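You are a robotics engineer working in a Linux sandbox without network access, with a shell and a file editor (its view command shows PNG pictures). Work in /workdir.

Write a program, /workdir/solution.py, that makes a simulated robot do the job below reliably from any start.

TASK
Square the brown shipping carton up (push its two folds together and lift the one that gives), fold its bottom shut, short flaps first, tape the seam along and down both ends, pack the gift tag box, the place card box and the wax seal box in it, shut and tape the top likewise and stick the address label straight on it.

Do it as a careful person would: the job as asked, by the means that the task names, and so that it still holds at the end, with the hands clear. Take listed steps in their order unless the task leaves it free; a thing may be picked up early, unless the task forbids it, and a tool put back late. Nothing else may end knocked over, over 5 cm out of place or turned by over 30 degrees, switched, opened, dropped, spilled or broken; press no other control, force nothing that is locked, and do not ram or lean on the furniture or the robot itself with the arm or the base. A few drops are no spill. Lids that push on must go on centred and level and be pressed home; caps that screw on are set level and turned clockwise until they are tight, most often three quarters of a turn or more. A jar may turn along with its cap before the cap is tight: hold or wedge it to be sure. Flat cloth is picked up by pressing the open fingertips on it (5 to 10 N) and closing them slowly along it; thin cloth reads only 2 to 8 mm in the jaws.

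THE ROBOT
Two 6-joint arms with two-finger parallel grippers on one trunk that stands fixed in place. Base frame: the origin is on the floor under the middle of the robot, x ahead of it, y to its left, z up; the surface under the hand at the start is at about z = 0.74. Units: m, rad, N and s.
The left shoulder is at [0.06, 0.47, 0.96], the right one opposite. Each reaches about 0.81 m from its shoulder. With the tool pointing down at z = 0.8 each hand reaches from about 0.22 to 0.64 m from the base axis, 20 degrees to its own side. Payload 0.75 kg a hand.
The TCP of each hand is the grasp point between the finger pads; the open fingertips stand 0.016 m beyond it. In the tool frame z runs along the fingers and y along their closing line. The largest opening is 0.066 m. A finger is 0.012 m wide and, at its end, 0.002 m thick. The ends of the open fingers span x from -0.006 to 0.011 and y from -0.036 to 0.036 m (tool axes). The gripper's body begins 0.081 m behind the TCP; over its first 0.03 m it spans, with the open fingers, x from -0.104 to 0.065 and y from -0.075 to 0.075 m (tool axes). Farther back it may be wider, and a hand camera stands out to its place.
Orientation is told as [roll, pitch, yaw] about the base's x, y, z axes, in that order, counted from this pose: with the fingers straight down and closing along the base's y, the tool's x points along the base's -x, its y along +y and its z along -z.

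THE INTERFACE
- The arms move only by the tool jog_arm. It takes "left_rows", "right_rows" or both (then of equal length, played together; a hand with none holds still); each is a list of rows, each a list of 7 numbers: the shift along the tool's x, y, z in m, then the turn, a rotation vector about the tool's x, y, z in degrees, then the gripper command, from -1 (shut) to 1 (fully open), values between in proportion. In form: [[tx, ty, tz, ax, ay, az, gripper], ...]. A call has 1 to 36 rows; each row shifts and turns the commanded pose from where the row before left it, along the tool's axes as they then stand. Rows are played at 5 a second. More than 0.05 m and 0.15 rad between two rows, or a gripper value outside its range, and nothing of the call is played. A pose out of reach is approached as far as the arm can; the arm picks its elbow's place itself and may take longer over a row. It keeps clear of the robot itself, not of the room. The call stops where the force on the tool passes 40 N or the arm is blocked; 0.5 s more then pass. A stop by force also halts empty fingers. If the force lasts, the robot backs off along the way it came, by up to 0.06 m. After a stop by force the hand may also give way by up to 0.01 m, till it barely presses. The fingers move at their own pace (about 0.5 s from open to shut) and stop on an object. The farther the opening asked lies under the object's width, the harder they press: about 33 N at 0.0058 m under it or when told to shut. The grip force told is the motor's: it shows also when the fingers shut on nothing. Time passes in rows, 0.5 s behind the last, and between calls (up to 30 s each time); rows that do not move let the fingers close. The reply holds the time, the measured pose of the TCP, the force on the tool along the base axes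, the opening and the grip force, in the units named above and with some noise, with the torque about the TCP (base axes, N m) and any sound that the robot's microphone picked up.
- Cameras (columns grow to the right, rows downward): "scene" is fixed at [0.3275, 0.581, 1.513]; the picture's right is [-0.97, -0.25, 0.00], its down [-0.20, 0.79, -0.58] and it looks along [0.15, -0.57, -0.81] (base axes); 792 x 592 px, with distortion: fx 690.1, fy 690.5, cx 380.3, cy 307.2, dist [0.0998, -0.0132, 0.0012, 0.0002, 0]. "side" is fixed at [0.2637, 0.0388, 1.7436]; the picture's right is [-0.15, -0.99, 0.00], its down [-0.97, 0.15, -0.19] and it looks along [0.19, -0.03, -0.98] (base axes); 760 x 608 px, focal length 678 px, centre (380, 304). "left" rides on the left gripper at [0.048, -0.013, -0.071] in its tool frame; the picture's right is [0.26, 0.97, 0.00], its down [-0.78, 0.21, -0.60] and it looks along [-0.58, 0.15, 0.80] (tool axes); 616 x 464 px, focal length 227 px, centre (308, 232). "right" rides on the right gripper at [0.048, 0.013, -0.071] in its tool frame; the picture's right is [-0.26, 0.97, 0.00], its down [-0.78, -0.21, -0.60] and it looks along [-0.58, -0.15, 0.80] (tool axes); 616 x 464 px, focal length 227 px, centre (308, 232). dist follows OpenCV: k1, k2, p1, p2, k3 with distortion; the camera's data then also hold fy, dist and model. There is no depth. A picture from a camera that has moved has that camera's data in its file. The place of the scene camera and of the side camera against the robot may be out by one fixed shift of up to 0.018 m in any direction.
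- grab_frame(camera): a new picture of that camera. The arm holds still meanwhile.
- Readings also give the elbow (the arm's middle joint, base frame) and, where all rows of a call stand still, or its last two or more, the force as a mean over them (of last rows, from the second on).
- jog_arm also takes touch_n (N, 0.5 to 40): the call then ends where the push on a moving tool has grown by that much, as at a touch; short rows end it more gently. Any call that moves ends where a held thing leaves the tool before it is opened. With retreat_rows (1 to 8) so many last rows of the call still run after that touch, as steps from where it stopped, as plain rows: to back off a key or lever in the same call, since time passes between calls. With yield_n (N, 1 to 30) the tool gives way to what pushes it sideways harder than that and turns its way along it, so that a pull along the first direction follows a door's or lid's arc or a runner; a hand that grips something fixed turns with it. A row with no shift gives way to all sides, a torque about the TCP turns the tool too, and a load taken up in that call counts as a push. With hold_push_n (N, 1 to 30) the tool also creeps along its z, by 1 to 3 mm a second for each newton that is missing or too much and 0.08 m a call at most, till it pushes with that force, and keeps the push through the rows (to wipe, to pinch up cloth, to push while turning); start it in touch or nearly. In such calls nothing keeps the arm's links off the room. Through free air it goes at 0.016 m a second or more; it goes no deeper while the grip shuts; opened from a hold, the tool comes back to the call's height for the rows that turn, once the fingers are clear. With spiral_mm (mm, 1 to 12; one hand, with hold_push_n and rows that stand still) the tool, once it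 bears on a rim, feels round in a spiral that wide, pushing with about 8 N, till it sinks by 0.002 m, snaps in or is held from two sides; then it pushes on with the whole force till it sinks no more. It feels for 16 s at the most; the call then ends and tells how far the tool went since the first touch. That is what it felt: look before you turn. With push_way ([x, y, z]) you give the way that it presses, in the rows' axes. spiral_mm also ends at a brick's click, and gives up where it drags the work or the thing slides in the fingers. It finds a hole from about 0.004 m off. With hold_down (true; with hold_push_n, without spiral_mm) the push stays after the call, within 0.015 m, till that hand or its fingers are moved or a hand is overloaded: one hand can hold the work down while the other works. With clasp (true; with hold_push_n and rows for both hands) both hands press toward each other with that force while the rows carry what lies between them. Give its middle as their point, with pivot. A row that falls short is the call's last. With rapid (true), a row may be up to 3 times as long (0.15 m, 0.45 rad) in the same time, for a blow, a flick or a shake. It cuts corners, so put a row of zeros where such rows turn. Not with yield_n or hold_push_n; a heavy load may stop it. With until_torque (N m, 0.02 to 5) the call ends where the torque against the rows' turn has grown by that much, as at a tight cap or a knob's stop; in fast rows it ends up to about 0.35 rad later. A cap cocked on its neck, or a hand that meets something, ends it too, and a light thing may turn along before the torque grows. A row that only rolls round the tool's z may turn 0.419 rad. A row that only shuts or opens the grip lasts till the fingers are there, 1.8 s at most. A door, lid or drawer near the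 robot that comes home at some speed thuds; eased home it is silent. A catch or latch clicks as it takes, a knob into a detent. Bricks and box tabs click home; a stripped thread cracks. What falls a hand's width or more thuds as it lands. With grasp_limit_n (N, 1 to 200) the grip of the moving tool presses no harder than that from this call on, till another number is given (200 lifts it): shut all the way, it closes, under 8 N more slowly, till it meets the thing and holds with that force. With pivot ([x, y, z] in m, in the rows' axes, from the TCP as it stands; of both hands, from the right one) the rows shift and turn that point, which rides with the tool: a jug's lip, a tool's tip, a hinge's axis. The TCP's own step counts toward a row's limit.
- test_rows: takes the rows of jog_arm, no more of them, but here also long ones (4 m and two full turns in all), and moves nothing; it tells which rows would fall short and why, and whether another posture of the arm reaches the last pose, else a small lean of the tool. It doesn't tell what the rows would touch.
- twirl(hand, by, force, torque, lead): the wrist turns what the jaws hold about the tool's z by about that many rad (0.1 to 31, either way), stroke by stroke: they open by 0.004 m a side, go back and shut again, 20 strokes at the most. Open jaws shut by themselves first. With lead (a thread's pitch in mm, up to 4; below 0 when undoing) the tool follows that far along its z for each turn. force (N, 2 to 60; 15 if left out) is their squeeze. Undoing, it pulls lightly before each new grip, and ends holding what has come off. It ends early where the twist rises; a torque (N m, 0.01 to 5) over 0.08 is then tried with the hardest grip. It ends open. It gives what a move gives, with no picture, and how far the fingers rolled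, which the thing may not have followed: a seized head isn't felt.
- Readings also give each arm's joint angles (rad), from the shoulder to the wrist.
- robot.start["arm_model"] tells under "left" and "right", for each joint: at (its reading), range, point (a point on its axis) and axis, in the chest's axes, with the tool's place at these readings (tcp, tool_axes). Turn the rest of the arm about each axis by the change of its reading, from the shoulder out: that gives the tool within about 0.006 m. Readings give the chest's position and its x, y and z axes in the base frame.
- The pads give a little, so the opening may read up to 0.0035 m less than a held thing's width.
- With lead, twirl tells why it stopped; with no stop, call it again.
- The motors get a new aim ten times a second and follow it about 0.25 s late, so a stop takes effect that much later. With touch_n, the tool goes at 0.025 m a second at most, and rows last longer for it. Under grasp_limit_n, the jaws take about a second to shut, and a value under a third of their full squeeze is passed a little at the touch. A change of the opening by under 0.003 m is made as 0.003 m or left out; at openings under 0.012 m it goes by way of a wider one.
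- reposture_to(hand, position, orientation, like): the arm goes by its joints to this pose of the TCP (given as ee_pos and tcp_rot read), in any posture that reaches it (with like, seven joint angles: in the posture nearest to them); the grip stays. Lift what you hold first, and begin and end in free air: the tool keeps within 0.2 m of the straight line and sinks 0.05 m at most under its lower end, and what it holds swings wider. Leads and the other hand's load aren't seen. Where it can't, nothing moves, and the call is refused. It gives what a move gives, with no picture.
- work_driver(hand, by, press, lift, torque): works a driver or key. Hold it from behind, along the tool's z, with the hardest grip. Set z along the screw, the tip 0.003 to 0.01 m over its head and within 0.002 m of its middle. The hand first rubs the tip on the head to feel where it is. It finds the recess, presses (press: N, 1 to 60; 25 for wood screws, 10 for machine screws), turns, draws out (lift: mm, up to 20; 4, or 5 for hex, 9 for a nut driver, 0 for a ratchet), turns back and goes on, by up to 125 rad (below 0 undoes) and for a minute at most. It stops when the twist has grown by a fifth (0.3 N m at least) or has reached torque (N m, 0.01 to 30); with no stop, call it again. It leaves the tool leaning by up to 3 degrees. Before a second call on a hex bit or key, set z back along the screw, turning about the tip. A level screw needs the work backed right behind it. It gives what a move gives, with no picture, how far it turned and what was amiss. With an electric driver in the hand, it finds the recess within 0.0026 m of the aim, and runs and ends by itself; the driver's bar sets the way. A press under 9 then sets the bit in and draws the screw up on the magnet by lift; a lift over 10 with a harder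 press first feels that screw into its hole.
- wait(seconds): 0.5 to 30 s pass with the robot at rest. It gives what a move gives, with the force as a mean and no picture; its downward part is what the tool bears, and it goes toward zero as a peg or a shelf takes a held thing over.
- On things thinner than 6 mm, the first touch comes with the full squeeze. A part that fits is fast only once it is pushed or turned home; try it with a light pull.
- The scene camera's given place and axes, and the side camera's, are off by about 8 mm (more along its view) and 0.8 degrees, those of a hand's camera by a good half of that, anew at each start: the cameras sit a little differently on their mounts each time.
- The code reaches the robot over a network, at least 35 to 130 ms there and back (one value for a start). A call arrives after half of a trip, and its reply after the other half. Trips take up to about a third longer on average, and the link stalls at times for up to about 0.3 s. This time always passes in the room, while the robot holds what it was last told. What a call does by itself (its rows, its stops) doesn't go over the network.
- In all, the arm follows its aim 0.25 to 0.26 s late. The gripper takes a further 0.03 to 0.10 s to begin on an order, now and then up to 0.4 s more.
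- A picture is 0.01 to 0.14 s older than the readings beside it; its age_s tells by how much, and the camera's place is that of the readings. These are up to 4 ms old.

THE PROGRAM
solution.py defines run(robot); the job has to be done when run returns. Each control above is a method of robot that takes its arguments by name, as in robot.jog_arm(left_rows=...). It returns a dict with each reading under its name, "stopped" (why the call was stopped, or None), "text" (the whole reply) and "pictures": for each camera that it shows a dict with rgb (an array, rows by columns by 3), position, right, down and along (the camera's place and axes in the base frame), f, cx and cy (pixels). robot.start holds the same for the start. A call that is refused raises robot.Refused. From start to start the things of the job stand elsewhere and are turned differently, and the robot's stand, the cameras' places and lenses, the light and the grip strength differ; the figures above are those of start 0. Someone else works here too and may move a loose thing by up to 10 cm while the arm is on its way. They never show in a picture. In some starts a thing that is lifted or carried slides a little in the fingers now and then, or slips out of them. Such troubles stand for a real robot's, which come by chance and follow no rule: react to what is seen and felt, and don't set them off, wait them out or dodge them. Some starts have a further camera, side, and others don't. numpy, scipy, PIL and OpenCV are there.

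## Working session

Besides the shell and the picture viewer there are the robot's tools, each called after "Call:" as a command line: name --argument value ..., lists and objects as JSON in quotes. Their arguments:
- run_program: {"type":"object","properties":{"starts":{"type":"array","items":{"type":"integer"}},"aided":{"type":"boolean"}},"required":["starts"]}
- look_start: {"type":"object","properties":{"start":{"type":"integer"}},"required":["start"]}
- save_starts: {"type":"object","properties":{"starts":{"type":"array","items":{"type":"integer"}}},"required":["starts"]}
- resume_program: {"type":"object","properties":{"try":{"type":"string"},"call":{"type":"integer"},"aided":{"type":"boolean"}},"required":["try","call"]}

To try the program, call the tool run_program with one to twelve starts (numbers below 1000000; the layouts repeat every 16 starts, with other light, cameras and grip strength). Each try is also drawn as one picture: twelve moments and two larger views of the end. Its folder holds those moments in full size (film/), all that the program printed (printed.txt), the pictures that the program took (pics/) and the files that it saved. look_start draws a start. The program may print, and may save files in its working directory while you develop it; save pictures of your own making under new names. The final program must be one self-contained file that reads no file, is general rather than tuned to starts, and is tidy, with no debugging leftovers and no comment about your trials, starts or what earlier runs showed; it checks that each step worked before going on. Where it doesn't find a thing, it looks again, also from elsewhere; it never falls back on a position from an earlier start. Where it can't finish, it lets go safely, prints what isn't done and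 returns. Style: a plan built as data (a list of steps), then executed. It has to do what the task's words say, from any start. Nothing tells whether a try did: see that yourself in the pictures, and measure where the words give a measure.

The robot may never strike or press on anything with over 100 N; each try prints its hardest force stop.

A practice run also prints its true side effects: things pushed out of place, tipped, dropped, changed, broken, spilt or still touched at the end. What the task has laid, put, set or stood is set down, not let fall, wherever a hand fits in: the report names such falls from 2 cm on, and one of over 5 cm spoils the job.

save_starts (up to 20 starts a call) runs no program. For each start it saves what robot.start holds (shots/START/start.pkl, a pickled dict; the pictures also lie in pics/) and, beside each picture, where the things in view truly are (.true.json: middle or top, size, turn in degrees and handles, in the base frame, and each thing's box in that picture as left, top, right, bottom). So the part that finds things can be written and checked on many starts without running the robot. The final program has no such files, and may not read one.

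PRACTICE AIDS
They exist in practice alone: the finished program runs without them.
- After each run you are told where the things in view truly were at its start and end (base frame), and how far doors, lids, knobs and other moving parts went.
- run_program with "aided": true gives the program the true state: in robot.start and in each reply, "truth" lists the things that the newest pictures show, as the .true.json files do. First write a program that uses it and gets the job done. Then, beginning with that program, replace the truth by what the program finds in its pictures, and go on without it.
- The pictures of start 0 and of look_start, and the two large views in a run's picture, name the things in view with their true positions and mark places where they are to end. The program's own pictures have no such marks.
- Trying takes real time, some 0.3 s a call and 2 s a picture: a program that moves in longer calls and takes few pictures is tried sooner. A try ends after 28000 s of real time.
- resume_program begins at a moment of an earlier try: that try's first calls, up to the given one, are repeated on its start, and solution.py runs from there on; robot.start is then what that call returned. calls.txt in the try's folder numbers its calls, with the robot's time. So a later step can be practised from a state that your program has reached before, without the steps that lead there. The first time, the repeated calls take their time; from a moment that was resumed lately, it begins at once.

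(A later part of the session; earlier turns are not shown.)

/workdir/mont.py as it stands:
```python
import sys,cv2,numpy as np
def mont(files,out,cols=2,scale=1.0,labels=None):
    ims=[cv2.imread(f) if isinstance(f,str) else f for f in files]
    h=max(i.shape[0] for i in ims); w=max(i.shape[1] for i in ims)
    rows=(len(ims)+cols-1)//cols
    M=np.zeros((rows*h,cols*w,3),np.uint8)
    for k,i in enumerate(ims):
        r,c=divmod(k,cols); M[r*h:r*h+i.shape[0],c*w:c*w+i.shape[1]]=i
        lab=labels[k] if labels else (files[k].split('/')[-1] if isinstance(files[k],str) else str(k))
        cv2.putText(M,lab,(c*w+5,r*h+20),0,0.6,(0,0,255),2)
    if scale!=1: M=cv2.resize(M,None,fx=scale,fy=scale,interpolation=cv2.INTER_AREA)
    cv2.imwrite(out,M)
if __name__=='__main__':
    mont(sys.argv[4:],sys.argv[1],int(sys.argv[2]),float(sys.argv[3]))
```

Call:
run_program --starts '[8]' --aided true

```text
start 8: the program ran to its end; ended at 16 s after 18 calls; force stops 2, the hardest at 40 N; side effects: none; picture: runs/002_start8/film.png
truly, at the start (base frame, m): gift tag box middle [0.448, -0.432, 0.764], turned -111.0 degrees; brown shipping carton inside top [0.383, -0.049, 0.818], turned -82.0 degrees; place card box middle [0.387, -0.563, 0.763], turned -111.0 degrees; wax seal box middle [0.343, -0.469, 0.766], turned -111.0 degrees; address label middle [0.301, 0.236, 0.815], turned -111.0 degrees; brown shipping carton left bottom flap middle [0.339, -0.024, 0.748], turned to 0.0 degrees (shut 90.0, open 0.0); brown shipping carton left wall middle [0.418, -0.013, 0.748], turned to 2.0 degrees (shut 90.0, open 0.0); brown shipping carton front bottom flap middle [0.339, -0.055, 0.742], turned to 0.0 degrees (shut 90.0, open 0.0); brown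 shipping carton back bottom flap middle [0.36, -0.203, 0.751], turned to 0.0 degrees (shut 90.0, open 0.0); brown shipping carton left top flap middle [0.497, -0.002, 0.748], turned to 0.0 degrees (shut 90.0, open 0.0); brown shipping carton back wall middle [0.443, -0.192, 0.751], turned to 178.0 degrees (shut 90.0, open 0.0); brown shipping carton front top flap middle [0.505, -0.032, 0.742], turned to 0.0 degrees (shut 90.0, open 0.0); label feeder middle [0.343, 0.22, 0.777], turned -111.0 degrees; order board middle [0.393, -0.491, 0.744], turned -111.0 degrees; brown shipping carton back top flap middle [0.526, -0.18, 0.751], turned to 0.0 degrees (shut 90.0, open 0.0); red tape gun middle [0.516, 0.278, 0.769], turned -88.0 degrees
truly, at the end (base frame, m): brown shipping carton middle [0.422, -0.043, 0.742], turned -82.0 degrees; gift tag box middle [0.448, -0.432, 0.764], turned -111.0 degrees; brown shipping carton inside top [0.383, -0.049, 0.818], turned -82.0 degrees; place card box middle [0.387, -0.563, 0.763], turned -111.0 degrees; wax seal box middle [0.343, -0.469, 0.766], turned -111.0 degrees; address label middle [0.301, 0.236, 0.815], turned -111.0 degrees; label feeder middle [0.343, 0.22, 0.777], turned -111.0 degrees; red tape gun middle [0.516, 0.278, 0.769], turned -88.0 degrees; brown shipping carton left bottom flap middle [0.339, -0.024, 0.748], turned to 0.0 degrees (shut 90.0, open 0.0); brown shipping carton left wall middle [0.418, -0.013, 0.748], turned to 2.0 degrees (shut 90.0, open 0.0); brown shipping carton front bottom flap middle [0.339, -0.055, 0.742], turned to 0.0 degrees (shut 90.0, open 0.0); order board middle [0.393, -0.491, 0.744], turned -111.0 degrees; brown shipping carton left top flap middle [0.497, -0.002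, 0.748], turned to 0.0 degrees (shut 90.0, open 0.0); brown shipping carton right bottom flap middle [0.368, -0.232, 0.744], turned to -0.0 degrees (shut 90.0, open 0.0); brown shipping carton front top flap middle [0.505, -0.032, 0.742], turned to 0.0 degrees (shut 90.0, open 0.0); brown shipping carton back bottom flap middle [0.36, -0.203, 0.751], turned to 0.0 degrees (shut 90.0, open 0.0)
truly, parts that move: brown shipping carton left bottom flap turns from 90 (shut) to 0 (open) degrees: 0 at the start, 0 to 0 on the way, 0 at the end; brown shipping carton left wall turns from 90 (shut) to 0 (open) degrees: 2 at the start, 2 to 2 on the way, 2 at the end; brown shipping carton front bottom flap turns from 90 (shut) to 0 (open) degrees: 0 at the start, 0 to 0 on the way, 0 at the end; brown shipping carton back bottom flap turns from 90 (shut) to 0 (open) degrees: 0 at the start, 0 to 0 on the way, 0 at the end; brown shipping carton left top flap turns from 90 (shut) to 0 (open) degrees: 0 at the start, 0 to 0 on the way, 0 at the end; brown shipping carton back wall turns from 90 (shut) to 0 (open) degrees: 178 at the start, 178 to 178 on the way, 178 at the end; brown shipping carton front top flap turns from 90 (shut) to 0 (open) degrees: 0 at the start, 0 to 0 on the way, 0 at the end; brown shipping carton back top flap turns from 90 (shut) to 0 (open) degrees: 0 at the start, 0 to 0 on the way, 0 at the end
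38], 'yaw': -82.0}
{'name': 'place card box', 'centre': [0.387, -0.563, 0.763], 'size': [0.054, 0.1, 0.03], 'yaw': -111.0, 'tilt': 0, 'foot_top_z': [0.748, 0.778]}
{'name': 'wax seal box', 'centre': [0.343, -0.469, 0.766], 'size': [0.045, 0.06, 0.036], 'yaw': -111.0, 'tilt': 0, 'foot_top_z': [0.748, 0.784]}
{'name': 'address label', 'centre': [0.301, 0.236, 0.815], 'size': [0.05, 0.076, 0.0], 'yaw': -111.0, 'tilt': 0, 'foot_top_z': [0.815, 0.816]}
{'name': 'label feeder', 'centre': [0.343, 0.22, 0.777], 'size': [0.12, 0.118, 0.075], 'yaw': -111.0, 'tilt': 0, 'foot_top_z': [0.74, 0.815]}
{'name': 'red tape gun', 'centre': [0.516, 0.278, 0.769], 'size': [0.307, 0.125, 0.058], 'yaw': -88.0, 'tilt': 0, 'foot_top_z': [0.74, 0.798], 'handles': [[0.496, 0.371, 0.769]]}
{'name': 'brown shipping carton left bottom flap', 'centre': [0.339, -0.024, 0.748], 'handles': [[0.313, -0.052, 0.749]], 'moves': 'turns', 'axis': [0.14, -0.99, 0.03], 'pivot': [0.377, -0.019, 0.748], 'now': 0.0, 'shut_open': [90.0, 0.0]}
{'name': 'brown shipping carton left wall', 'centre': [0.418, -0.013, 0.748], 'moves': 'turns', 'axis': [-0.99, -0.14, 0.0], 'pivot': [0.428, -0.088, 0.749], 'now': 2.0, 'shut_open': [90.0, 0.0]}
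{'name': 'brown shipping carton front bottom flap', 'centre': [0.339, -0.055, 0.742], 'handles': [[0.305, -0.025, 0.742]], 'moves': 'turns', 'axis': [-0.14, 0.99, 0.0], 'pivot': [0.377, -0.049, 0.742], 'now': 0.0, 'shut_open': [90.0, 0.0]}
{'name': 'order board', 'centre': [0.393, -0.491, 0.744], 'size': [0.22, 0.2, 0.008], 'yaw': -111.0, 'tilt': 0, 'foot_top_z': [0.74, 0.748]}
{'name': 'brown shipping carton left top flap', 'centre': [0.497, -0.002, 0.748], 'handles': [[0.527, 0.002, 0.748]], 'moves': 'turns', 'axis': [-0.14, 0.99, -0.03], 'pivot': [0.459, -0.008, 0.748], 'now': 0.0, 'shut_open': [90.0, 0.0]}
{'name': 'brown shipping carton front top flap', 'centre': [0.505, -0.032, 0.742], 'handles': [[0.535, -0.028, 0.742]], 'moves': 'turns', 'axis': [0.14, -0.99, 0.0], 'pivot': [0.467, -0.037, 0.742], 'now': 0.0, 'shut_open': [90.0, 0.0]}
{'name': 'brown shipping carton back bottom flap', 'centre': [0.36, -0.203, 0.751], 'handles': [[0.335, -0.241, 0.751]], 'moves': 'turns', 'axis': [0.14, -0.99, 0.0], 'pivot': [0.398, -0.198, 0.751], 'now': 0.0, 'shut_open': [90.0, 0.0]}
{'name': 'brown shipping carton back wall', 'centre': [0.443, -0.192, 0.751], 'moves': 'turns', 'axis': [-0.99, -0.14, 0.0], 'pivot': [0.457, -0.296, 0.749], 'now': 178.0, 'shut_open': [90.0, 0.0]}
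```

```bash
cd /workdir; ls -R runs | head -80; grep -v "^{'name" runs/002_start8/printed.txt | cut -c1-400; cat runs/002_start8/calls.txt | cut -c1-200
```

```text
runs:
002_start8

runs/002_start8:
calls.txt
film
film.png
pics
printed.txt
solution.py

runs/002_start8/film:
00_0s.png
01_0s.png
02_5s.png
03_5s.png
04_5s.png
05_5s.png
06_11s.png
07_11s.png
08_11s.png
09_11s.png
10_16s.png
11_16s.png

runs/002_start8/pics:
000_left.json
000_left.png
000_right.json
000_right.png
000_scene.json
000_scene.png
000_side.json
000_side.png
006_left.json
006_left.png
008_left.json
008_left.png
010_left.json
010_left.png
013_left.json
013_left.png
015_left.json
015_left.png
017_left.json
017_left.png
019_left.json
019_left.png
020_side.json
020_side.png
/workdir/runs/002_start8 ['.link', 'solution.py', 'printed.txt', 'pics'] True
['Refused', 'start']
dict_keys(['stopped', 'text', 't', 'left_ee_pos', 'left_tcp_rot', 'left_wrist_force', 'left_wrist_torque', 'left_finger_gap', 'left_grip_force', 'left_joint angles', 'left_elbow', 'right_ee_pos', 'right_tcp_rot', 'right_wrist_force', 'right_wrist_torque', 'right_finger_gap', 'right_grip_force', 'right_joint angles', 'right_elbow', 'chest position', 'chest axes', 'truth', 'pictures', 'arm_model'])
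right 4 err [-0.0007 -0.0001 -0.0064] [-0.1131  0.9742 -0.1709] None [0.1, 0.6, -4.9] [] 1.5870311260223389 1.4
t: 1.4
left_ee_pos: [0.3516, -0.0144, 0.968]
left_tcp_rot: [0.014, 0.007, -0.004]
left_wrist_force: [1.0, -2.6, -0.1]
left_wrist_torque: [0.1, 0.13, -0.02]
left_finger_gap: 0.0661
left_grip_force: 0.0
left_joint angles: [1.03, 0.984, 0.0, 0.278, 0.0, 1.895, 1.025]
left_elbow: [0.2059, 0.2281, 1.0771]
right_ee_pos: [0.3493, -0.4001, 1.0436]
right_tcp_rot: [-0.002, 0.017, -0.003]
right_wrist_force: [0.1, 0.6, -4.9]
right_wrist_torque: [0.01, -0.2, -0.04]
right_finger_gap: 0.0661
right_grip_force: 0.1
right_joint angles: [0.236, -0.19, 0.0, 1.836, 0.002, 1.515, 0.237]
right_elbow: [0.0619, -0.47, 1.266]
right joints allow a turn about the tool's z of: [2.793, -3.142]
chest position: [-0.0, -0.0001, 0.9602]
chest axes: [[1.0, 0.0, 0.0], [0.0, 1.0, 0.0], [0.0, 0.0, 1.0]]
[ 0.3492 -0.4     1.0439] [ 0.3516 -0.0144  0.968 ]
[ 0.3492 -0.4     1.0441] [ 0.3516 -0.0144  0.9679]
left 9 err [-0.0025  0.002   0.0022] [-0.3924  0.1751  0.754 ] None [-12.0, 3.4, 0.8] [] 3.9484031200408936 5.4
grab 1.499755859375 dict_keys(['stopped', 'text', 'taken', 'truth', 'pictures'])
left 3 err [-0.0039 -0.0042 -0.0106] [ 0.0508  1.4264 -0.9794] None [11.5, -7.2, -4.0] [] 2.4721436500549316 6.7
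grab 0.6645627021789551 dict_keys(['stopped', 'text', 'taken', 'truth', 'pictures'])
left 7 err [0.0024 0.0023 0.0105] [-0.5398 -1.3091  0.2123] None [-9.2, 8.6, 0.9] [] 2.9293580055236816 8.7
grab 1.0527362823486328 dict_keys(['stopped', 'text', 'taken', 'truth', 'pictures'])
left 9 err [ 0.0023 -0.0099  0.0279] [ 2.1699 -8.3861  5.012 ] stopped in row 9 (left hand): the force on the tool passed its limit at 40 N (the readings are from after the stop); the commanded pose is now the measured one [-13.4, 6.4, 1.8] [] 4.850790977478027 11.3
grab 1.0033988952636719 dict_keys(['stopped', 'text', 'taken', 'truth', 'pictures'])
left 8 err [-0.1094  0.1784 -0.063 ] [ 0.8861 45.2669  7.6188] stopped in row 2 (left hand): the force on the tool passed its limit at 40 N (the readings are from after the stop); the commanded pose is now the measured one [0.9, -0.5, -0.5] [] 2.3770101070404053 12.6
grab 0.5864846706390381 dict_keys(['stopped', 'text', 'taken', 'truth', 'pictures'])
left 8 err [-0.1112  0.2792 -0.0665] [ 1.4135 46.2778  7.9699] None [-7.9, 4.5, -1.9] [] 0.9361321926116943 13.4
grab 0.5694184303283691 dict_keys(['stopped', 'text', 'taken', 'truth', 'pictures'])
left 7 err [ 0.0076 -0.0046 -0.002 ] [-0.9918 -2.0894 -0.1131] None [6.2, -6.1, -2.1] [] 3.3821868896484375 15.7
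grab 0.5887115001678467 dict_keys(['stopped', 'text', 'taken', 'truth', 'pictures'])
taken
1 1.4 s jog_arm
2 2.2 s jog_arm
3 2.9 s jog_arm
4 5.4 s jog_arm
5 5.5 s grab_frame
6 6.7 s jog_arm
7 6.7 s grab_frame
8 8.7 s jog_arm
9 8.7 s grab_frame
10 11.3 s jog_arm
11 11.3 s grab_frame
12 12.6 s jog_arm
13 12.6 s grab_frame
14 13.4 s jog_arm
15 13.4 s grab_frame
16 15.7 s jog_arm
17 15.7 s grab_frame
18 15.8 s grab_frame
```

```bash
cd /workdir; python3 mont.py v/a.png 3 1 runs/002_start8/pics/0{06,08,10,13,15,19}_left.png
```

```text
(no output)
```

View /workdir/v/a.png

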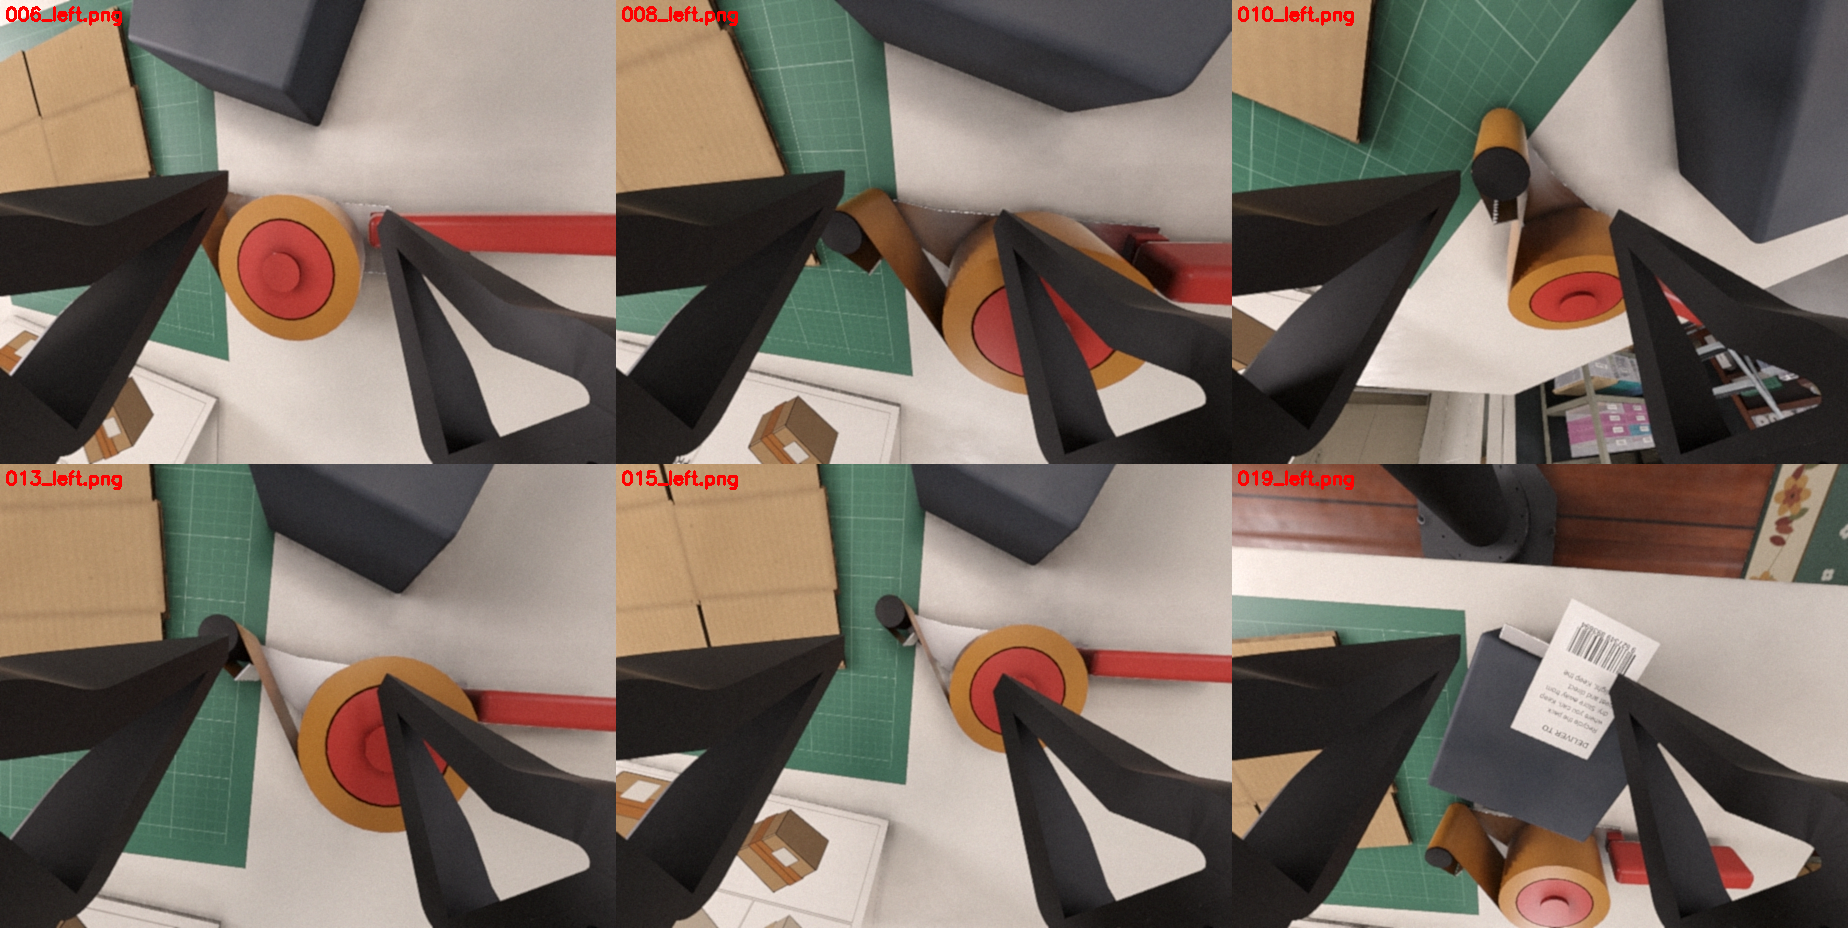

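View /workdir/runs/002_start8/film.png

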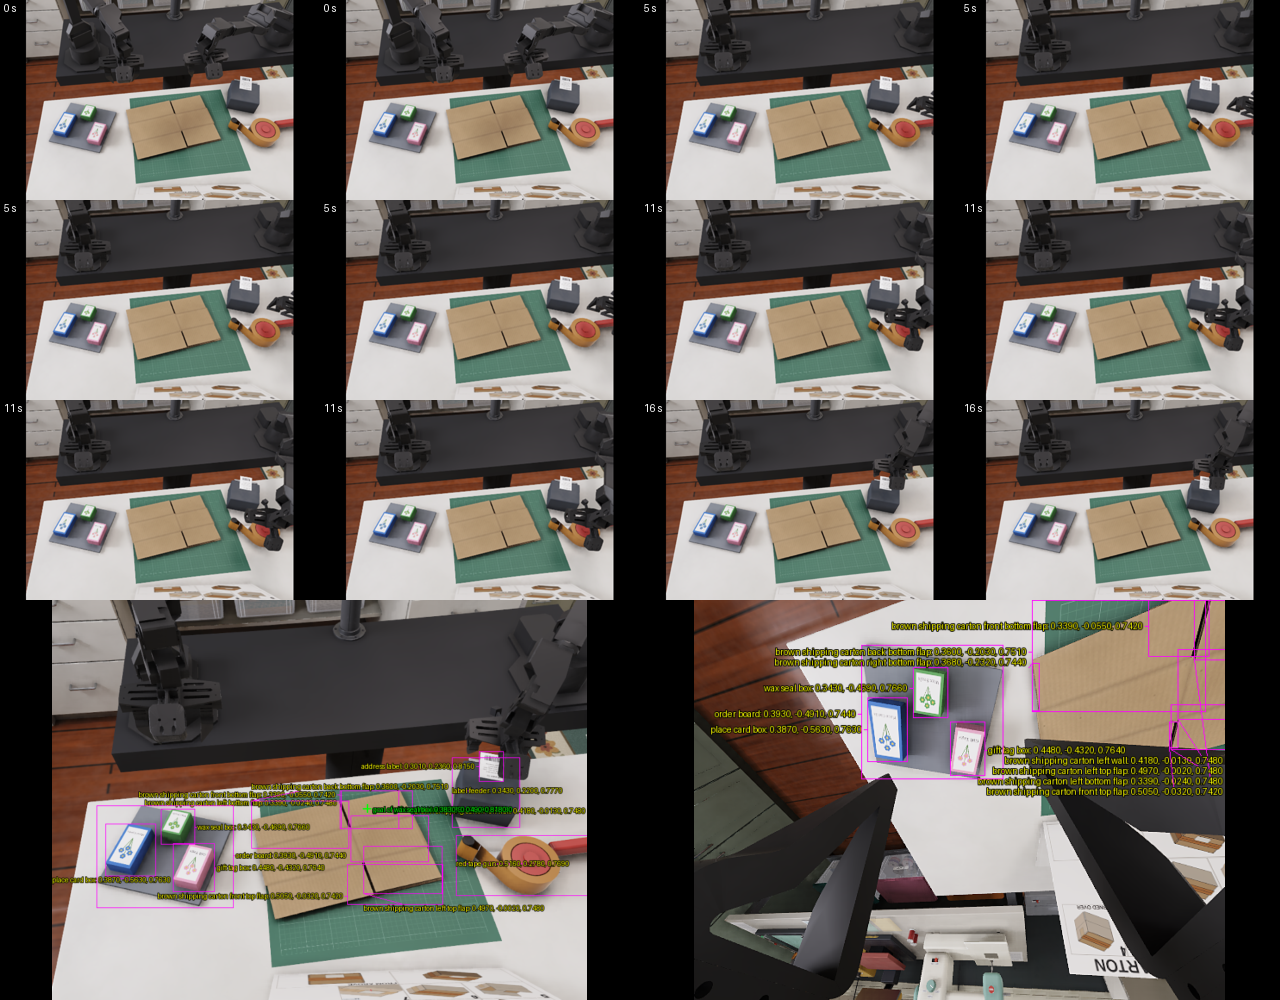

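```bash
cd /workdir; cat > lib0.py <<'E'
import numpy as np, cv2, time, os, pickle, sys
from scipy.spatial.transform import Rotation as Rot
from scipy.optimize import least_squares
np.set_printoptions(precision=4, suppress=True, linewidth=200)
R0 = np.diag([-1.0, 1.0, -1.0])
EX,EY,EZ=np.eye(3)
TABLE=0.74
rad=np.radians; deg=np.degrees
def A(*a): return np.array(a,float)
def rv(v):
    v=np.asarray(v,float); t=np.linalg.norm(v)
    if t<1e-12: return np.eye(3)
    x,y,z=v/t; K=np.array([[0,-z,y],[z,0,-x],[-y,x,0]])
    return np.eye(3)+np.sin(t)*K+(1-np.cos(t))*K@K
def rpy(r,p,y): return rv(EZ*y)@rv(EY*p)@rv(EX*r)@R0
def to_rpy(R): return Rot.from_matrix(R@R0).as_euler('xyz')
def logR(R): return Rot.from_matrix(R).as_rotvec()
def unit(v): v=np.asarray(v,float); return v/np.linalg.norm(v)
def frame(z,y):
    z=unit(z); y=np.asarray(y,float); y=unit(y-z*(y@z)); return np.column_stack([np.cross(y,z),y,z])
def frame_x(z,x):
    z=unit(z); x=np.asarray(x,float); x=unit(x-z*(x@z)); return np.column_stack([x,np.cross(z,x),z])
def pose(rep,h): return np.array(rep[h+'_ee_pos'],float), rpy(*rep[h+'_tcp_rot'])
SIDE={'left':1,'right':-1}
LO=A(-3.054,-1.815,0.035,-3.054,-1.832,-3.054); HI=A(3.054,1.221,3.106,3.054,2.199,3.054)
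UP,OFF,FORE,HAND=np.hypot(0.3,0.06),np.arctan2(0.06,0.3),0.3,0.2
def shoulder(h): return A(0.06,0.47*SIDE[h],0.96)
def chain(h,q):
    """q: six joints. Returns joint points, joint axes, tcp, R."""
    s=SIDE[h]; P=[shoulder(h)]*2; ax=[-s*EZ]
    R=rv(-s*EZ*q[0]); ax.append(R@EY)
    R=R@rv(EY*q[1]); p=P[0]+R@A(0.06,0,0.3); P.append(p); ax.append(R@EY)
    R=R@rv(EY*(q[2]-np.pi/2)); p=p+R@A(FORE,0,0); P+= [p,p,p]; ax.append(-s*R@EX)
    R=R@rv(-s*EX*q[3]); ax.append(R@EY)
    R=R@rv(EY*q[4]); ax.append(-s*R@EX)
    R=R@rv(-s*EX*q[5])
    return np.array(P),np.array(ax),p+R@A(HAND,0,0),R@np.array([[0,0,1],[0,1,0],[-1,0,0.]])
def fk(h,q): return chain(h,q)[2:]
def ik(h,p,R,near=None):
    """All elbow-up solutions within the limits, nearest first."""
    s=SIDE[h]; w=np.asarray(p)-HAND*R[:,2]-shoulder(h)
    r=np.hypot(w[0],w[1]); d=np.linalg.norm(w)
    c=(d*d-UP*UP-FORE*FORE)/(2*UP*FORE)
    if abs(c)>1: return []
    b=np.arccos(c); q1=-s*np.arctan2(w[1],w[0])
    q2=np.arctan2(r,w[2])-np.arctan2(FORE*np.sin(b),UP+FORE*np.cos(b))-OFF; q3=b+OFF
    M=(rv(-s*EZ*q1)@rv(EY*(q2+q3-np.pi/2))).T@R@np.array([[0,0,-1],[0,1,0],[1,0,0.]])
    out=[]
    for k in (1,-1):
        q5=k*np.arccos(np.clip(M[0,0],-1,1))
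        a=np.arctan2(k*M[1,0],-k*M[2,0]); g=np.arctan2(k*M[0,1],k*M[0,2])
        q=A(q1,q2,q3,-s*a,q5,-s*g)
        if np.all(q>LO) and np.all(q<HI): out.append(q)
    near=A(0,0,0,0,1,0) if near is None else near
    return sorted(out,key=lambda q:np.abs(q-near)[3:].sum())
def joints(rep,h): q=rep[h+'_joint angles']; return np.array(q[:2]+q[3:],float) if isinstance(q,list) else np.delete(q,2)
def camR(c): return Rot.from_matrix(np.column_stack([c['right'],c['down'],c['along']])).as_matrix()
def project(c,P):
    X=(np.asarray(P,float)-c['position'])@camR(c); x=X[...,0]/X[...,2]; y=X[...,1]/X[...,2]
    if 'dist' in c:
        k1,k2,p1,p2,k3=c['dist']; r2=x*x+y*y; k=1+r2*(k1+r2*(k2+r2*k3))
        x,y=x*k+2*p1*x*y+p2*(r2+2*x*x),y*k+p1*(r2+2*y*y)+2*p2*x*y
    return np.stack([c['f']*x+c['cx'],c.get('fy',c['f'])*y+c['cy']],-1)
E
cat > t.py <<'E'
from lib0 import *
import json
for i in range(16):
    s=pickle.load(open(f'shots/{i}/start.pkl','rb'))
    for h in SIDE:
        q=joints(s,h); p,R=pose(s,h); p1,R1=fk(h,q)
        if i<2: print(h,p1-p,deg(logR(R1@R.T)),ik(h,p,R)[0]-q)
    print(i,{k:(c['rgb'].shape[:2],c['f'],c.get('model'),c.get('dist')) for k,c in s['pictures'].items()})
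E
python3 t.py
```

```text
left [ 0.0008 -0.0002  0.    ] [-0.0401 -0.0557  0.0558] [ 0.0011 -0.0016  0.0024  0.0003  0.0004  0.0001]
right [-0.0001  0.001   0.0003] [0.0296 0.0172 0.0892] [-0.0016 -0.0018  0.0036 -0.0006 -0.0017  0.    ]
0 {'scene': ((592, 792), 690.1, 'radial', array([ 0.0998, -0.0132,  0.0012,  0.0002,  0.    ])), 'right': ((464, 616), 226.9, None, None), 'left': ((464, 616), 226.9, None, None), 'side': ((608, 760), 677.5, None, None)}
left [ 0.0004 -0.0001  0.    ] [-0.0023 -0.0141 -0.0539] [ 0.0004 -0.0009  0.0013  0.0002 -0.0001  0.0013]
right [ 0.0002 -0.     -0.0009] [-0.0035  0.203   0.0023] [ 0.0017 -0.002  -0.0001 -0.0027 -0.0002  0.0016]
1 {'scene': ((592, 792), 695.9, 'radial', array([ 0.0998, -0.0132,  0.0012,  0.0002,  0.    ])), 'right': ((464, 616), 226.9, None, None), 'left': ((464, 616), 226.9, None, None), 'side': ((608, 760), 698.8, None, None)}
2 {'scene': ((592, 792), 800.9, 'radial', array([ 0.0998, -0.0132,  0.0012,  0.0002,  0.    ])), 'right': ((464, 616), 226.9, None, None), 'left': ((464, 616), 226.9, None, None), 'side': ((608, 760), 611.1, None, None)}
3 {'scene': ((592, 792), 800.9, 'radial', array([ 0.0998, -0.0132,  0.0012,  0.0002,  0.    ])), 'right': ((464, 616), 226.9, None, None), 'left': ((464, 616), 226.9, None, None), 'side': ((608, 760), 823.6, None, None)}
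4 {'scene': ((592, 792), 663.1, 'radial', array([ 0.0998, -0.0132,  0.0012,  0.0002,  0.    ])), 'right': ((464, 616), 226.9, None, None), 'left': ((464, 616), 226.9, None, None), 'side': ((608, 760), 645.6, None, None)}
5 {'scene': ((592, 792), 698.8, 'radial', array([ 0.0998, -0.0132,  0.0012,  0.0002,  0.    ])), 'right': ((464, 616), 226.9, None, None), 'left': ((464, 616), 226.9, None, None), 'side': ((608, 760), 693.5, None, None)}
6 {'scene': ((592, 792), 677.1, 'radial', array([ 0.0998, -0.0132,  0.0012,  0.0002,  0.    ])), 'right': ((464, 616), 226.9, None, None), 'left': ((464, 616), 226.9, None, None), 'side': ((608, 760), 702.7, None, None)}
7 {'scene': ((592, 792), 800.9, 'radial', array([ 0.0998, -0.0132,  0.0012,  0.0002,  0.    ])), 'right': ((464, 616), 226.9, None, None), 'left': ((464, 616), 226.9, None, None), 'side': ((608, 760), 629.1, None, None)}
8 {'scene': ((592, 792), 714.8, 'radial', array([ 0.0998, -0.0132,  0.0012,  0.0002,  0.    ])), 'right': ((464, 616), 226.9, None, None), 'left': ((464, 616), 226.9, None, None), 'side': ((608, 760), 730.8, None, None)}
9 {'scene': ((592, 792), 800.9, 'radial', array([ 0.0998, -0.0132,  0.0012,  0.0002,  0.    ])), 'right': ((464, 616), 226.9, None, None), 'left': ((464, 616), 226.9, None, None), 'side': ((608, 760), 712.6, None, None)}
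10 {'scene': ((592, 792), 800.9, 'radial', array([ 0.0998, -0.0132,  0.0012,  0.0002,  0.    ])), 'right': ((464, 616), 226.9, None, None), 'left': ((464, 616), 226.9, None, None), 'side': ((608, 760), 835.2, None, None)}
11 {'scene': ((592, 792), 631.8, 'radial', array([ 0.0998, -0.0132,  0.0012,  0.0002,  0.    ])), 'right': ((464, 616), 226.9, None, None), 'left': ((464, 616), 226.9, None, None), 'side': ((608, 760), 619.9, None, None)}
12 {'scene': ((592, 792), 557.0, 'radial', array([ 0.0998, -0.0132,  0.0012,  0.0002,  0.    ])), 'right': ((464, 616), 226.9, None, None), 'left': ((464, 616), 226.9, None, None), 'side': ((608, 760), 827.2, None, None)}
13 {'scene': ((592, 792), 758.8, 'radial', array([ 0.0998, -0.0132,  0.0012,  0.0002,  0.    ])), 'right': ((464, 616), 226.9, None, None), 'left': ((464, 616), 226.9, None, None), 'side': ((608, 760), 835.2, None, None)}
14 {'scene': ((592, 792), 800.9, 'radial', array([ 0.0998, -0.0132,  0.0012,  0.0002,  0.    ])), 'right': ((464, 616), 226.9, None, None), 'left': ((464, 616), 226.9, None, None), 'side': ((608, 760), 619.2, None, None)}
15 {'scene': ((592, 792), 702.8, 'radial', array([ 0.0998, -0.0132,  0.0012,  0.0002,  0.    ])), 'right': ((464, 616), 226.9, None, None), 'left': ((464, 616), 226.9, None, None), 'side': ((608, 760), 835.2, None, None)}
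```

```bash
cd /workdir; cat > dev.py <<'E'
LOG=[]
def slerp(Ra,Rb,t): return Ra@rv(logR(Ra.T@Rb)*t)
def line(p0,Ra,p1,Rb,step=0.04,rstep=0.13,n=None):
    n=n or max(1,int(np.ceil(max(np.linalg.norm(np.asarray(p1)-p0)/step,np.linalg.norm(logR(Ra.T@Rb))/rstep))))
    return [(p0+(np.asarray(p1)-p0)*(i+1)/n,slerp(Ra,Rb,(i+1)/n)) for i in range(n)]
CAM_T={h:(A(0.048,-0.013*s,-0.071),Rot.from_matrix(np.column_stack([unit([0.26*s,0.97,0]),unit([-0.78,0.21*s,-0.6]),unit([-0.58,0.15*s,0.8])])).as_matrix()) for h,s in SIDE.items()}
def short(n): return n.replace('brown shipping carton','C').replace(' ','_')
class Bot:
    def __init__(s,robot):
        s.r=robot; s.rep=robot.start; s.truth={}; s.n=0
        s.cmd={h:pose(s.rep,h) for h in SIDE}
        s.g={h:(1.0 if s.rep[h+'_finger_gap']>0.06 else -1.0) for h in SIDE}
        s.take(s.rep,'start')
    def take(s,rep,what,**kw):
        if 'left_ee_pos' in rep: s.rep=rep
        for t in rep.get('truth',[]): s.truth[short(t['name'])]=t
        LOG.append(dict(what=what,cmd=dict(s.cmd),g=dict(s.g),rep={k:v for k,v in rep.items() if k!='pictures'},cams={k:{a:b for a,b in c.items() if a!='rgb'} for k,c in rep.get('pictures',{}).items()},**kw))
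    def save(s): pickle.dump(LOG,open('log.pkl','wb'))
    def at(s,h): return pose(s.rep,h)
    def q(s,h): return joints(s.rep,h)
    def F(s,h): return np.array(s.rep[h+'_wrist_force'])
    def say(s,tag,*hs):
        for h in hs or SIDE:
            p,R=s.at(h); pc,Rc=s.cmd[h]
            print(f"[{s.n} t={s.rep['t']}] {tag} {h[0]} p{p} e{np.round((p-pc)*1e3,1)} r{np.round(deg(logR(R@Rc.T)),1)} F{s.F(h)} gap{s.rep[h+'_finger_gap']} {s.rep['stopped'] or ''}")
    def play(s,paths,**kw):
        """paths: hand -> list of (p,R[,g])"""
        n=max(len(v) for v in paths.values())
        for h,v in paths.items():
            for w in v:
                if not ik(h,w[0],w[1]): print('!! no ik',h,w[0]); break
        for a in range(0,n,36):
            args={}; new={}
            for h,v in paths.items():
                v=list(v)+[v[-1]]*(n-len(v)); p,R=s.cmd[h]; rows=[]
                for w in v[a:a+36]:
                    if len(w)>2: s.g[h]=w[2]
                    rows.append([float(x) for x in (*(R.T@(w[0]-p)),*deg(logR(R.T@w[1])),s.g[h])]); p,R=np.array(w[0],float),w[1]
                args[h+'_rows']=rows; new[h]=(p,R)
            rep=s.r.jog_arm(**args,**kw); s.n+=1
            s.cmd.update(new)
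            if rep['stopped']:
                print('STOP',rep['stopped'])
                for h in paths: s.cmd[h]=pose(rep,h)
            extra=[l for l in rep['text'].split('\n') if not l.startswith(('t:','left_','right_','chest','left joints','right joints','stopped'))]
            if extra: print('   >>',extra)
            s.take(rep,'jog',hands=list(paths),kw=kw)
            if rep['stopped']: return False
        return True
    def go(s,h,p=None,R=None,g=None,step=0.04,rstep=0.13,**kw):
        p0,Ra=s.cmd[h]
        if g is not None: s.g[h]=g
        return s.play({h:line(p0,Ra,p0 if p is None else p,Ra if R is None else R,step,rstep)},**kw)
    def go2(s,L,Rr,step=0.04,rstep=0.13,**kw):
        T={'left':L,'right':Rr}
        n=max(len(line(*s.cmd[h],*T[h],step,rstep)) for h in T)
        return s.play({h:line(*s.cmd[h],*T[h],n=n) for h in T},**kw)
    def grip(s,h,g,n=1,**kw):
        s.g[h]=g; return s.play({h:[s.cmd[h]]*n},**kw)
    def settle(s,h,p,R,times=1):
        for i in range(times):
            pm,Rm=s.at(h); pc,Rc=s.cmd[h]
            s.go(h,pc+(p-pm),R@Rm.T@Rc)
    def post(s,h,p,R,like=None):
        kw={}
        if like is not None: kw['like']=[float(x) for x in np.insert(like,2,0)]
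        rep=s.r.reposture_to(hand=h,position=[float(x) for x in p],orientation=[float(x) for x in to_rpy(R)],**kw); s.n+=1
        s.cmd[h]=(np.array(p,float),R)
        if rep['stopped']: print('STOP',rep['stopped']); s.cmd[h]=pose(rep,h)
        s.take(rep,'post',hands=[h])
    def wait(s,t): rep=s.r.wait(seconds=t); s.n+=1; s.take(rep,'wait')
    def pic(s,cam,name=None):
        rep=s.r.grab_frame(camera=cam); s.n+=1; s.take(rep,'pic',name=name,cam=cam)
        c=rep['pictures'][cam]
        if name: cv2.imwrite(f'{name}.png',c['rgb'][...,::-1])
        return c
    def carton(s,tag=''):
        t=s.truth; c=t.get('C')
        print('   ',tag,c and (c['centre'],c['yaw'],c['tilt'],c['foot_top_z']),{k[2:].replace('_flap','').replace('bottom','B').replace('top','T'):v['now'] for k,v in sorted(t.items()) if 'now' in v})
def eye_pose(h,eye,tgt,rightdir):
    al=unit(np.array(tgt)-eye); r=np.array(rightdir,float); r=unit(r-al*(r@al))
    R=np.column_stack([r,np.cross(al,r),al])@CAM_T[h][1].T
    return np.array(eye)-R@CAM_T[h][0],R
def run(robot):
    b=Bot(robot)
    try: main(b)
    finally: b.save()
E
cat > mk <<'E'
#!/bin/bash
cd /workdir; cat lib0.py dev.py "$@" > solution.py; python3 -m py_compile solution.py
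E
chmod +x mk
cat > e.py <<'E'
def main(b):
    b.post('right',A(0.3,-0.4,1.05),rpy(0,0,0)); b.say('post','right')
    b.post('left',A(0.4,0.2,1.05),rpy(0,0,0)); b.say('post','left')
    b.grip('left',-1)
    def look(h,eye,tgt,rd,name):
        p,R=eye_pose(h,A(*eye),A(*tgt),rd)
        if not ik(h,p,R): print('no ik',name); return
        b.post(h,p,R); b.say(name,h); b.pic(h,name)
    b.grip('left',1)
    look('left',[0.62,0.12,1.05],[0.85,0.1,0.92],[0,1,0],'p1')
    look('left',[0.62,0.02,1.02],[0.85,0.0,0.9],[0,1,0],'p2')
    b.pic('side','s0');b.pic('scene','s1')
    k=0
    for h in SIDE:
        s=SIDE[h]
        for (x,y,z) in [(0.4,0.1,0.95),(0.4,0.0,0.88),(0.35,0.15,0.88),(0.45,0.05,1.05)]:
            for R in [rpy(0,0,0),rpy(-0.7*s,0,0),frame_x([0,-s*0.7,-0.7],[0,-s,1]),frame_x([0.5,-s*0.5,-0.7],[-1,s,0])]:
                p=A(x,y*s,z)
                if not ik(h,p,R): continue
                b.post(h,p,R); b.pic(h,f'c{k}'); k+=1
        b.post(h,A(0.3,0.4*s,1.05),rpy(0,0,0))
E
./mk e.py
```

```text
(no output)
```

Call:
run_program --starts '[15]' --aided true

```text
start 15: the program ran to its end; ended at 74 s after 68 calls; force stops 0; side effects: none; picture: runs/003_start15/film.png
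truly, at the start (base frame, m): brown shipping carton middle [0.482, 0.034, 0.742], turned -87.0 degrees; gift tag box middle [0.605, -0.354, 0.764], turned -165.0 degrees; brown shipping carton inside top [0.443, 0.032, 0.818], turned -87.0 degrees; place card box middle [0.462, -0.381, 0.763], turned -165.0 degrees; wax seal box middle [0.513, -0.29, 0.766], turned -165.0 degrees; address label middle [0.383, 0.266, 0.815], turned -103.0 degrees; brown shipping carton left bottom flap middle [0.401, 0.06, 0.748], turned to 0.0 degrees (shut 90.0, open 0.0); brown shipping carton front bottom flap middle [0.399, 0.029, 0.742], turned to 0.0 degrees (shut 90.0, open 0.0); brown shipping carton left wall middle [0.481, 0.064, 0.748], turned to 2.0 degrees (shut 90.0, open 0.0); label feeder middle [0.427, 0.256, 0.777], turned -103.0 degrees; brown shipping carton back bottom flap middle [0.406, -0.12, 0.751], turned to 0.0 degrees (shut 90.0, open 0.0); brown shipping carton left top flap middle [0.561, 0.068, 0.748], turned to 0.0 degrees (shut 90.0, open 0.0); brown shipping carton front top flap middle [0.566, 0.038, 0.742], turned to 0.0 degrees (shut 90.0, open 0.0); brown shipping carton back wall middle [0.49, -0.116, 0.751], turned to 178.0 degrees (shut 90.0, open 0.0); brown shipping carton back top flap middle [0.574, -0.112, 0.751], turned to 0.0 degrees (shut 90.0, open 0.0); red tape gun middle [0.58, 0.33, 0.769], turned -90.0 degrees
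truly, at the end (base frame, m): brown shipping carton middle [0.482, 0.034, 0.742], turned -87.0 degrees; gift tag box middle [0.605, -0.354, 0.764], turned -165.0 degrees; brown shipping carton inside top [0.443, 0.032, 0.818], turned -87.0 degrees; place card box middle [0.462, -0.381, 0.763], turned -165.0 degrees; wax seal box middle [0.513, -0.29, 0.766], turned -165.0 degrees; address label middle [0.383, 0.266, 0.815], turned -103.0 degrees; label feeder middle [0.427, 0.256, 0.777], turned -103.0 degrees; order board middle [0.525, -0.344, 0.744], turned -165.0 degrees; brown shipping carton right bottom flap middle [0.411, -0.15, 0.744], turned to -0.0 degrees (shut 90.0, open 0.0); red tape gun middle [0.58, 0.33, 0.769], turned -90.0 degrees; brown shipping carton back bottom flap middle [0.406, -0.12, 0.751], turned to 0.0 degrees (shut 90.0, open 0.0); brown shipping carton back wall middle [0.49, -0.116, 0.751], turned to 178.0 degrees (shut 90.0, open 0.0)
truly, parts that move: brown shipping carton left bottom flap turns from 90 (shut) to 0 (open) degrees: 0 at the start, 0 to 0 on the way, 0 at the end; brown shipping carton front bottom flap turns from 90 (shut) to 0 (open) degrees: 0 at the start, 0 to 0 on the way, 0 at the end; brown shipping carton left wall turns from 90 (shut) to 0 (open) degrees: 2 at the start, 2 to 2 on the way, 2 at the end; brown shipping carton back bottom flap turns from 90 (shut) to 0 (open) degrees: 0 at the start, 0 to 0 on the way, 0 at the end; brown shipping carton left top flap turns from 90 (shut) to 0 (open) degrees: 0 at the start, 0 to 0 on the way, 0 at the end; brown shipping carton front top flap turns from 90 (shut) to 0 (open) degrees: 0 at the start, 0 to 0 on the way, 0 at the end; brown shipping carton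 back wall turns from 90 (shut) to 0 (open) degrees: 178 at the start, 178 to 178 on the way, 178 at the end; brown shipping carton back top flap turns from 90 (shut) to 0 (open) degrees: 0 at the start, 0 to 0 on the way, 0 at the end
[1 t=1.5] post r p[ 0.3009 -0.3993  1.0465] e[ 0.9  0.7 -3.5] r[-0.4  1.   0.2] F[6.9 3.3 4.9] gap0.066 
[2 t=2.6] post l p[0.4036 0.1991 1.0373] e[  3.6  -0.9 -12.7] r[1.  1.  0.3] F[10.7 -7.3  2.2] gap0.066 
no ik p1
no ik p2
```

```bash
cd /workdir; ls runs/003_start15; cat > t.py <<'E'
from lib0 import *
from mont import mont
L=pickle.load(open('runs/003_start15/log.pkl','rb'))
ims=[];labs=[]
yaw=rad(-87);u=A(np.cos(yaw),np.sin(yaw),0);v=np.cross(EZ,u)
c0=A(0.482,0.034,0.752)
for e in L:
    if e['what']=='pic' and e['name'] in('c0','c2','c5','c9','c17','c20','s0','s1','c26'):
        im=cv2.imread(f"runs/003_start15/{e['name']}.png"); c=e['cams'][e['cam']]
        P=np.array([c0+u*a+v*b for a,b in[(-0.105,-0.12),(0.255,-0.12),(0.255,0.12),(-0.105,0.12)]])
        cv2.polylines(im,[np.int32(project(c,P))],True,(255,0,0),1)
        ims.append(im);labs.append(e['name'])
mont(ims,'v/a.png',3,0.8,labs)
E
python3 t.py
```

```text
c0.png
c1.png
c10.png
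c11.png
c12.png
c13.png
c14.png
c15.png
c16.png
c17.png
c18.png
c19.png
c2.png
c20.png
c21.png
c22.png
c23.png
c24.png
c25.png
c26.png
c27.png
c28.png
c29.png
c3.png
c4.png
c5.png
c6.png
c7.png
c8.png
c9.png
calls.txt
film
film.png
log.pkl
pics
printed.txt
s0.png
s1.png
solution.py
```

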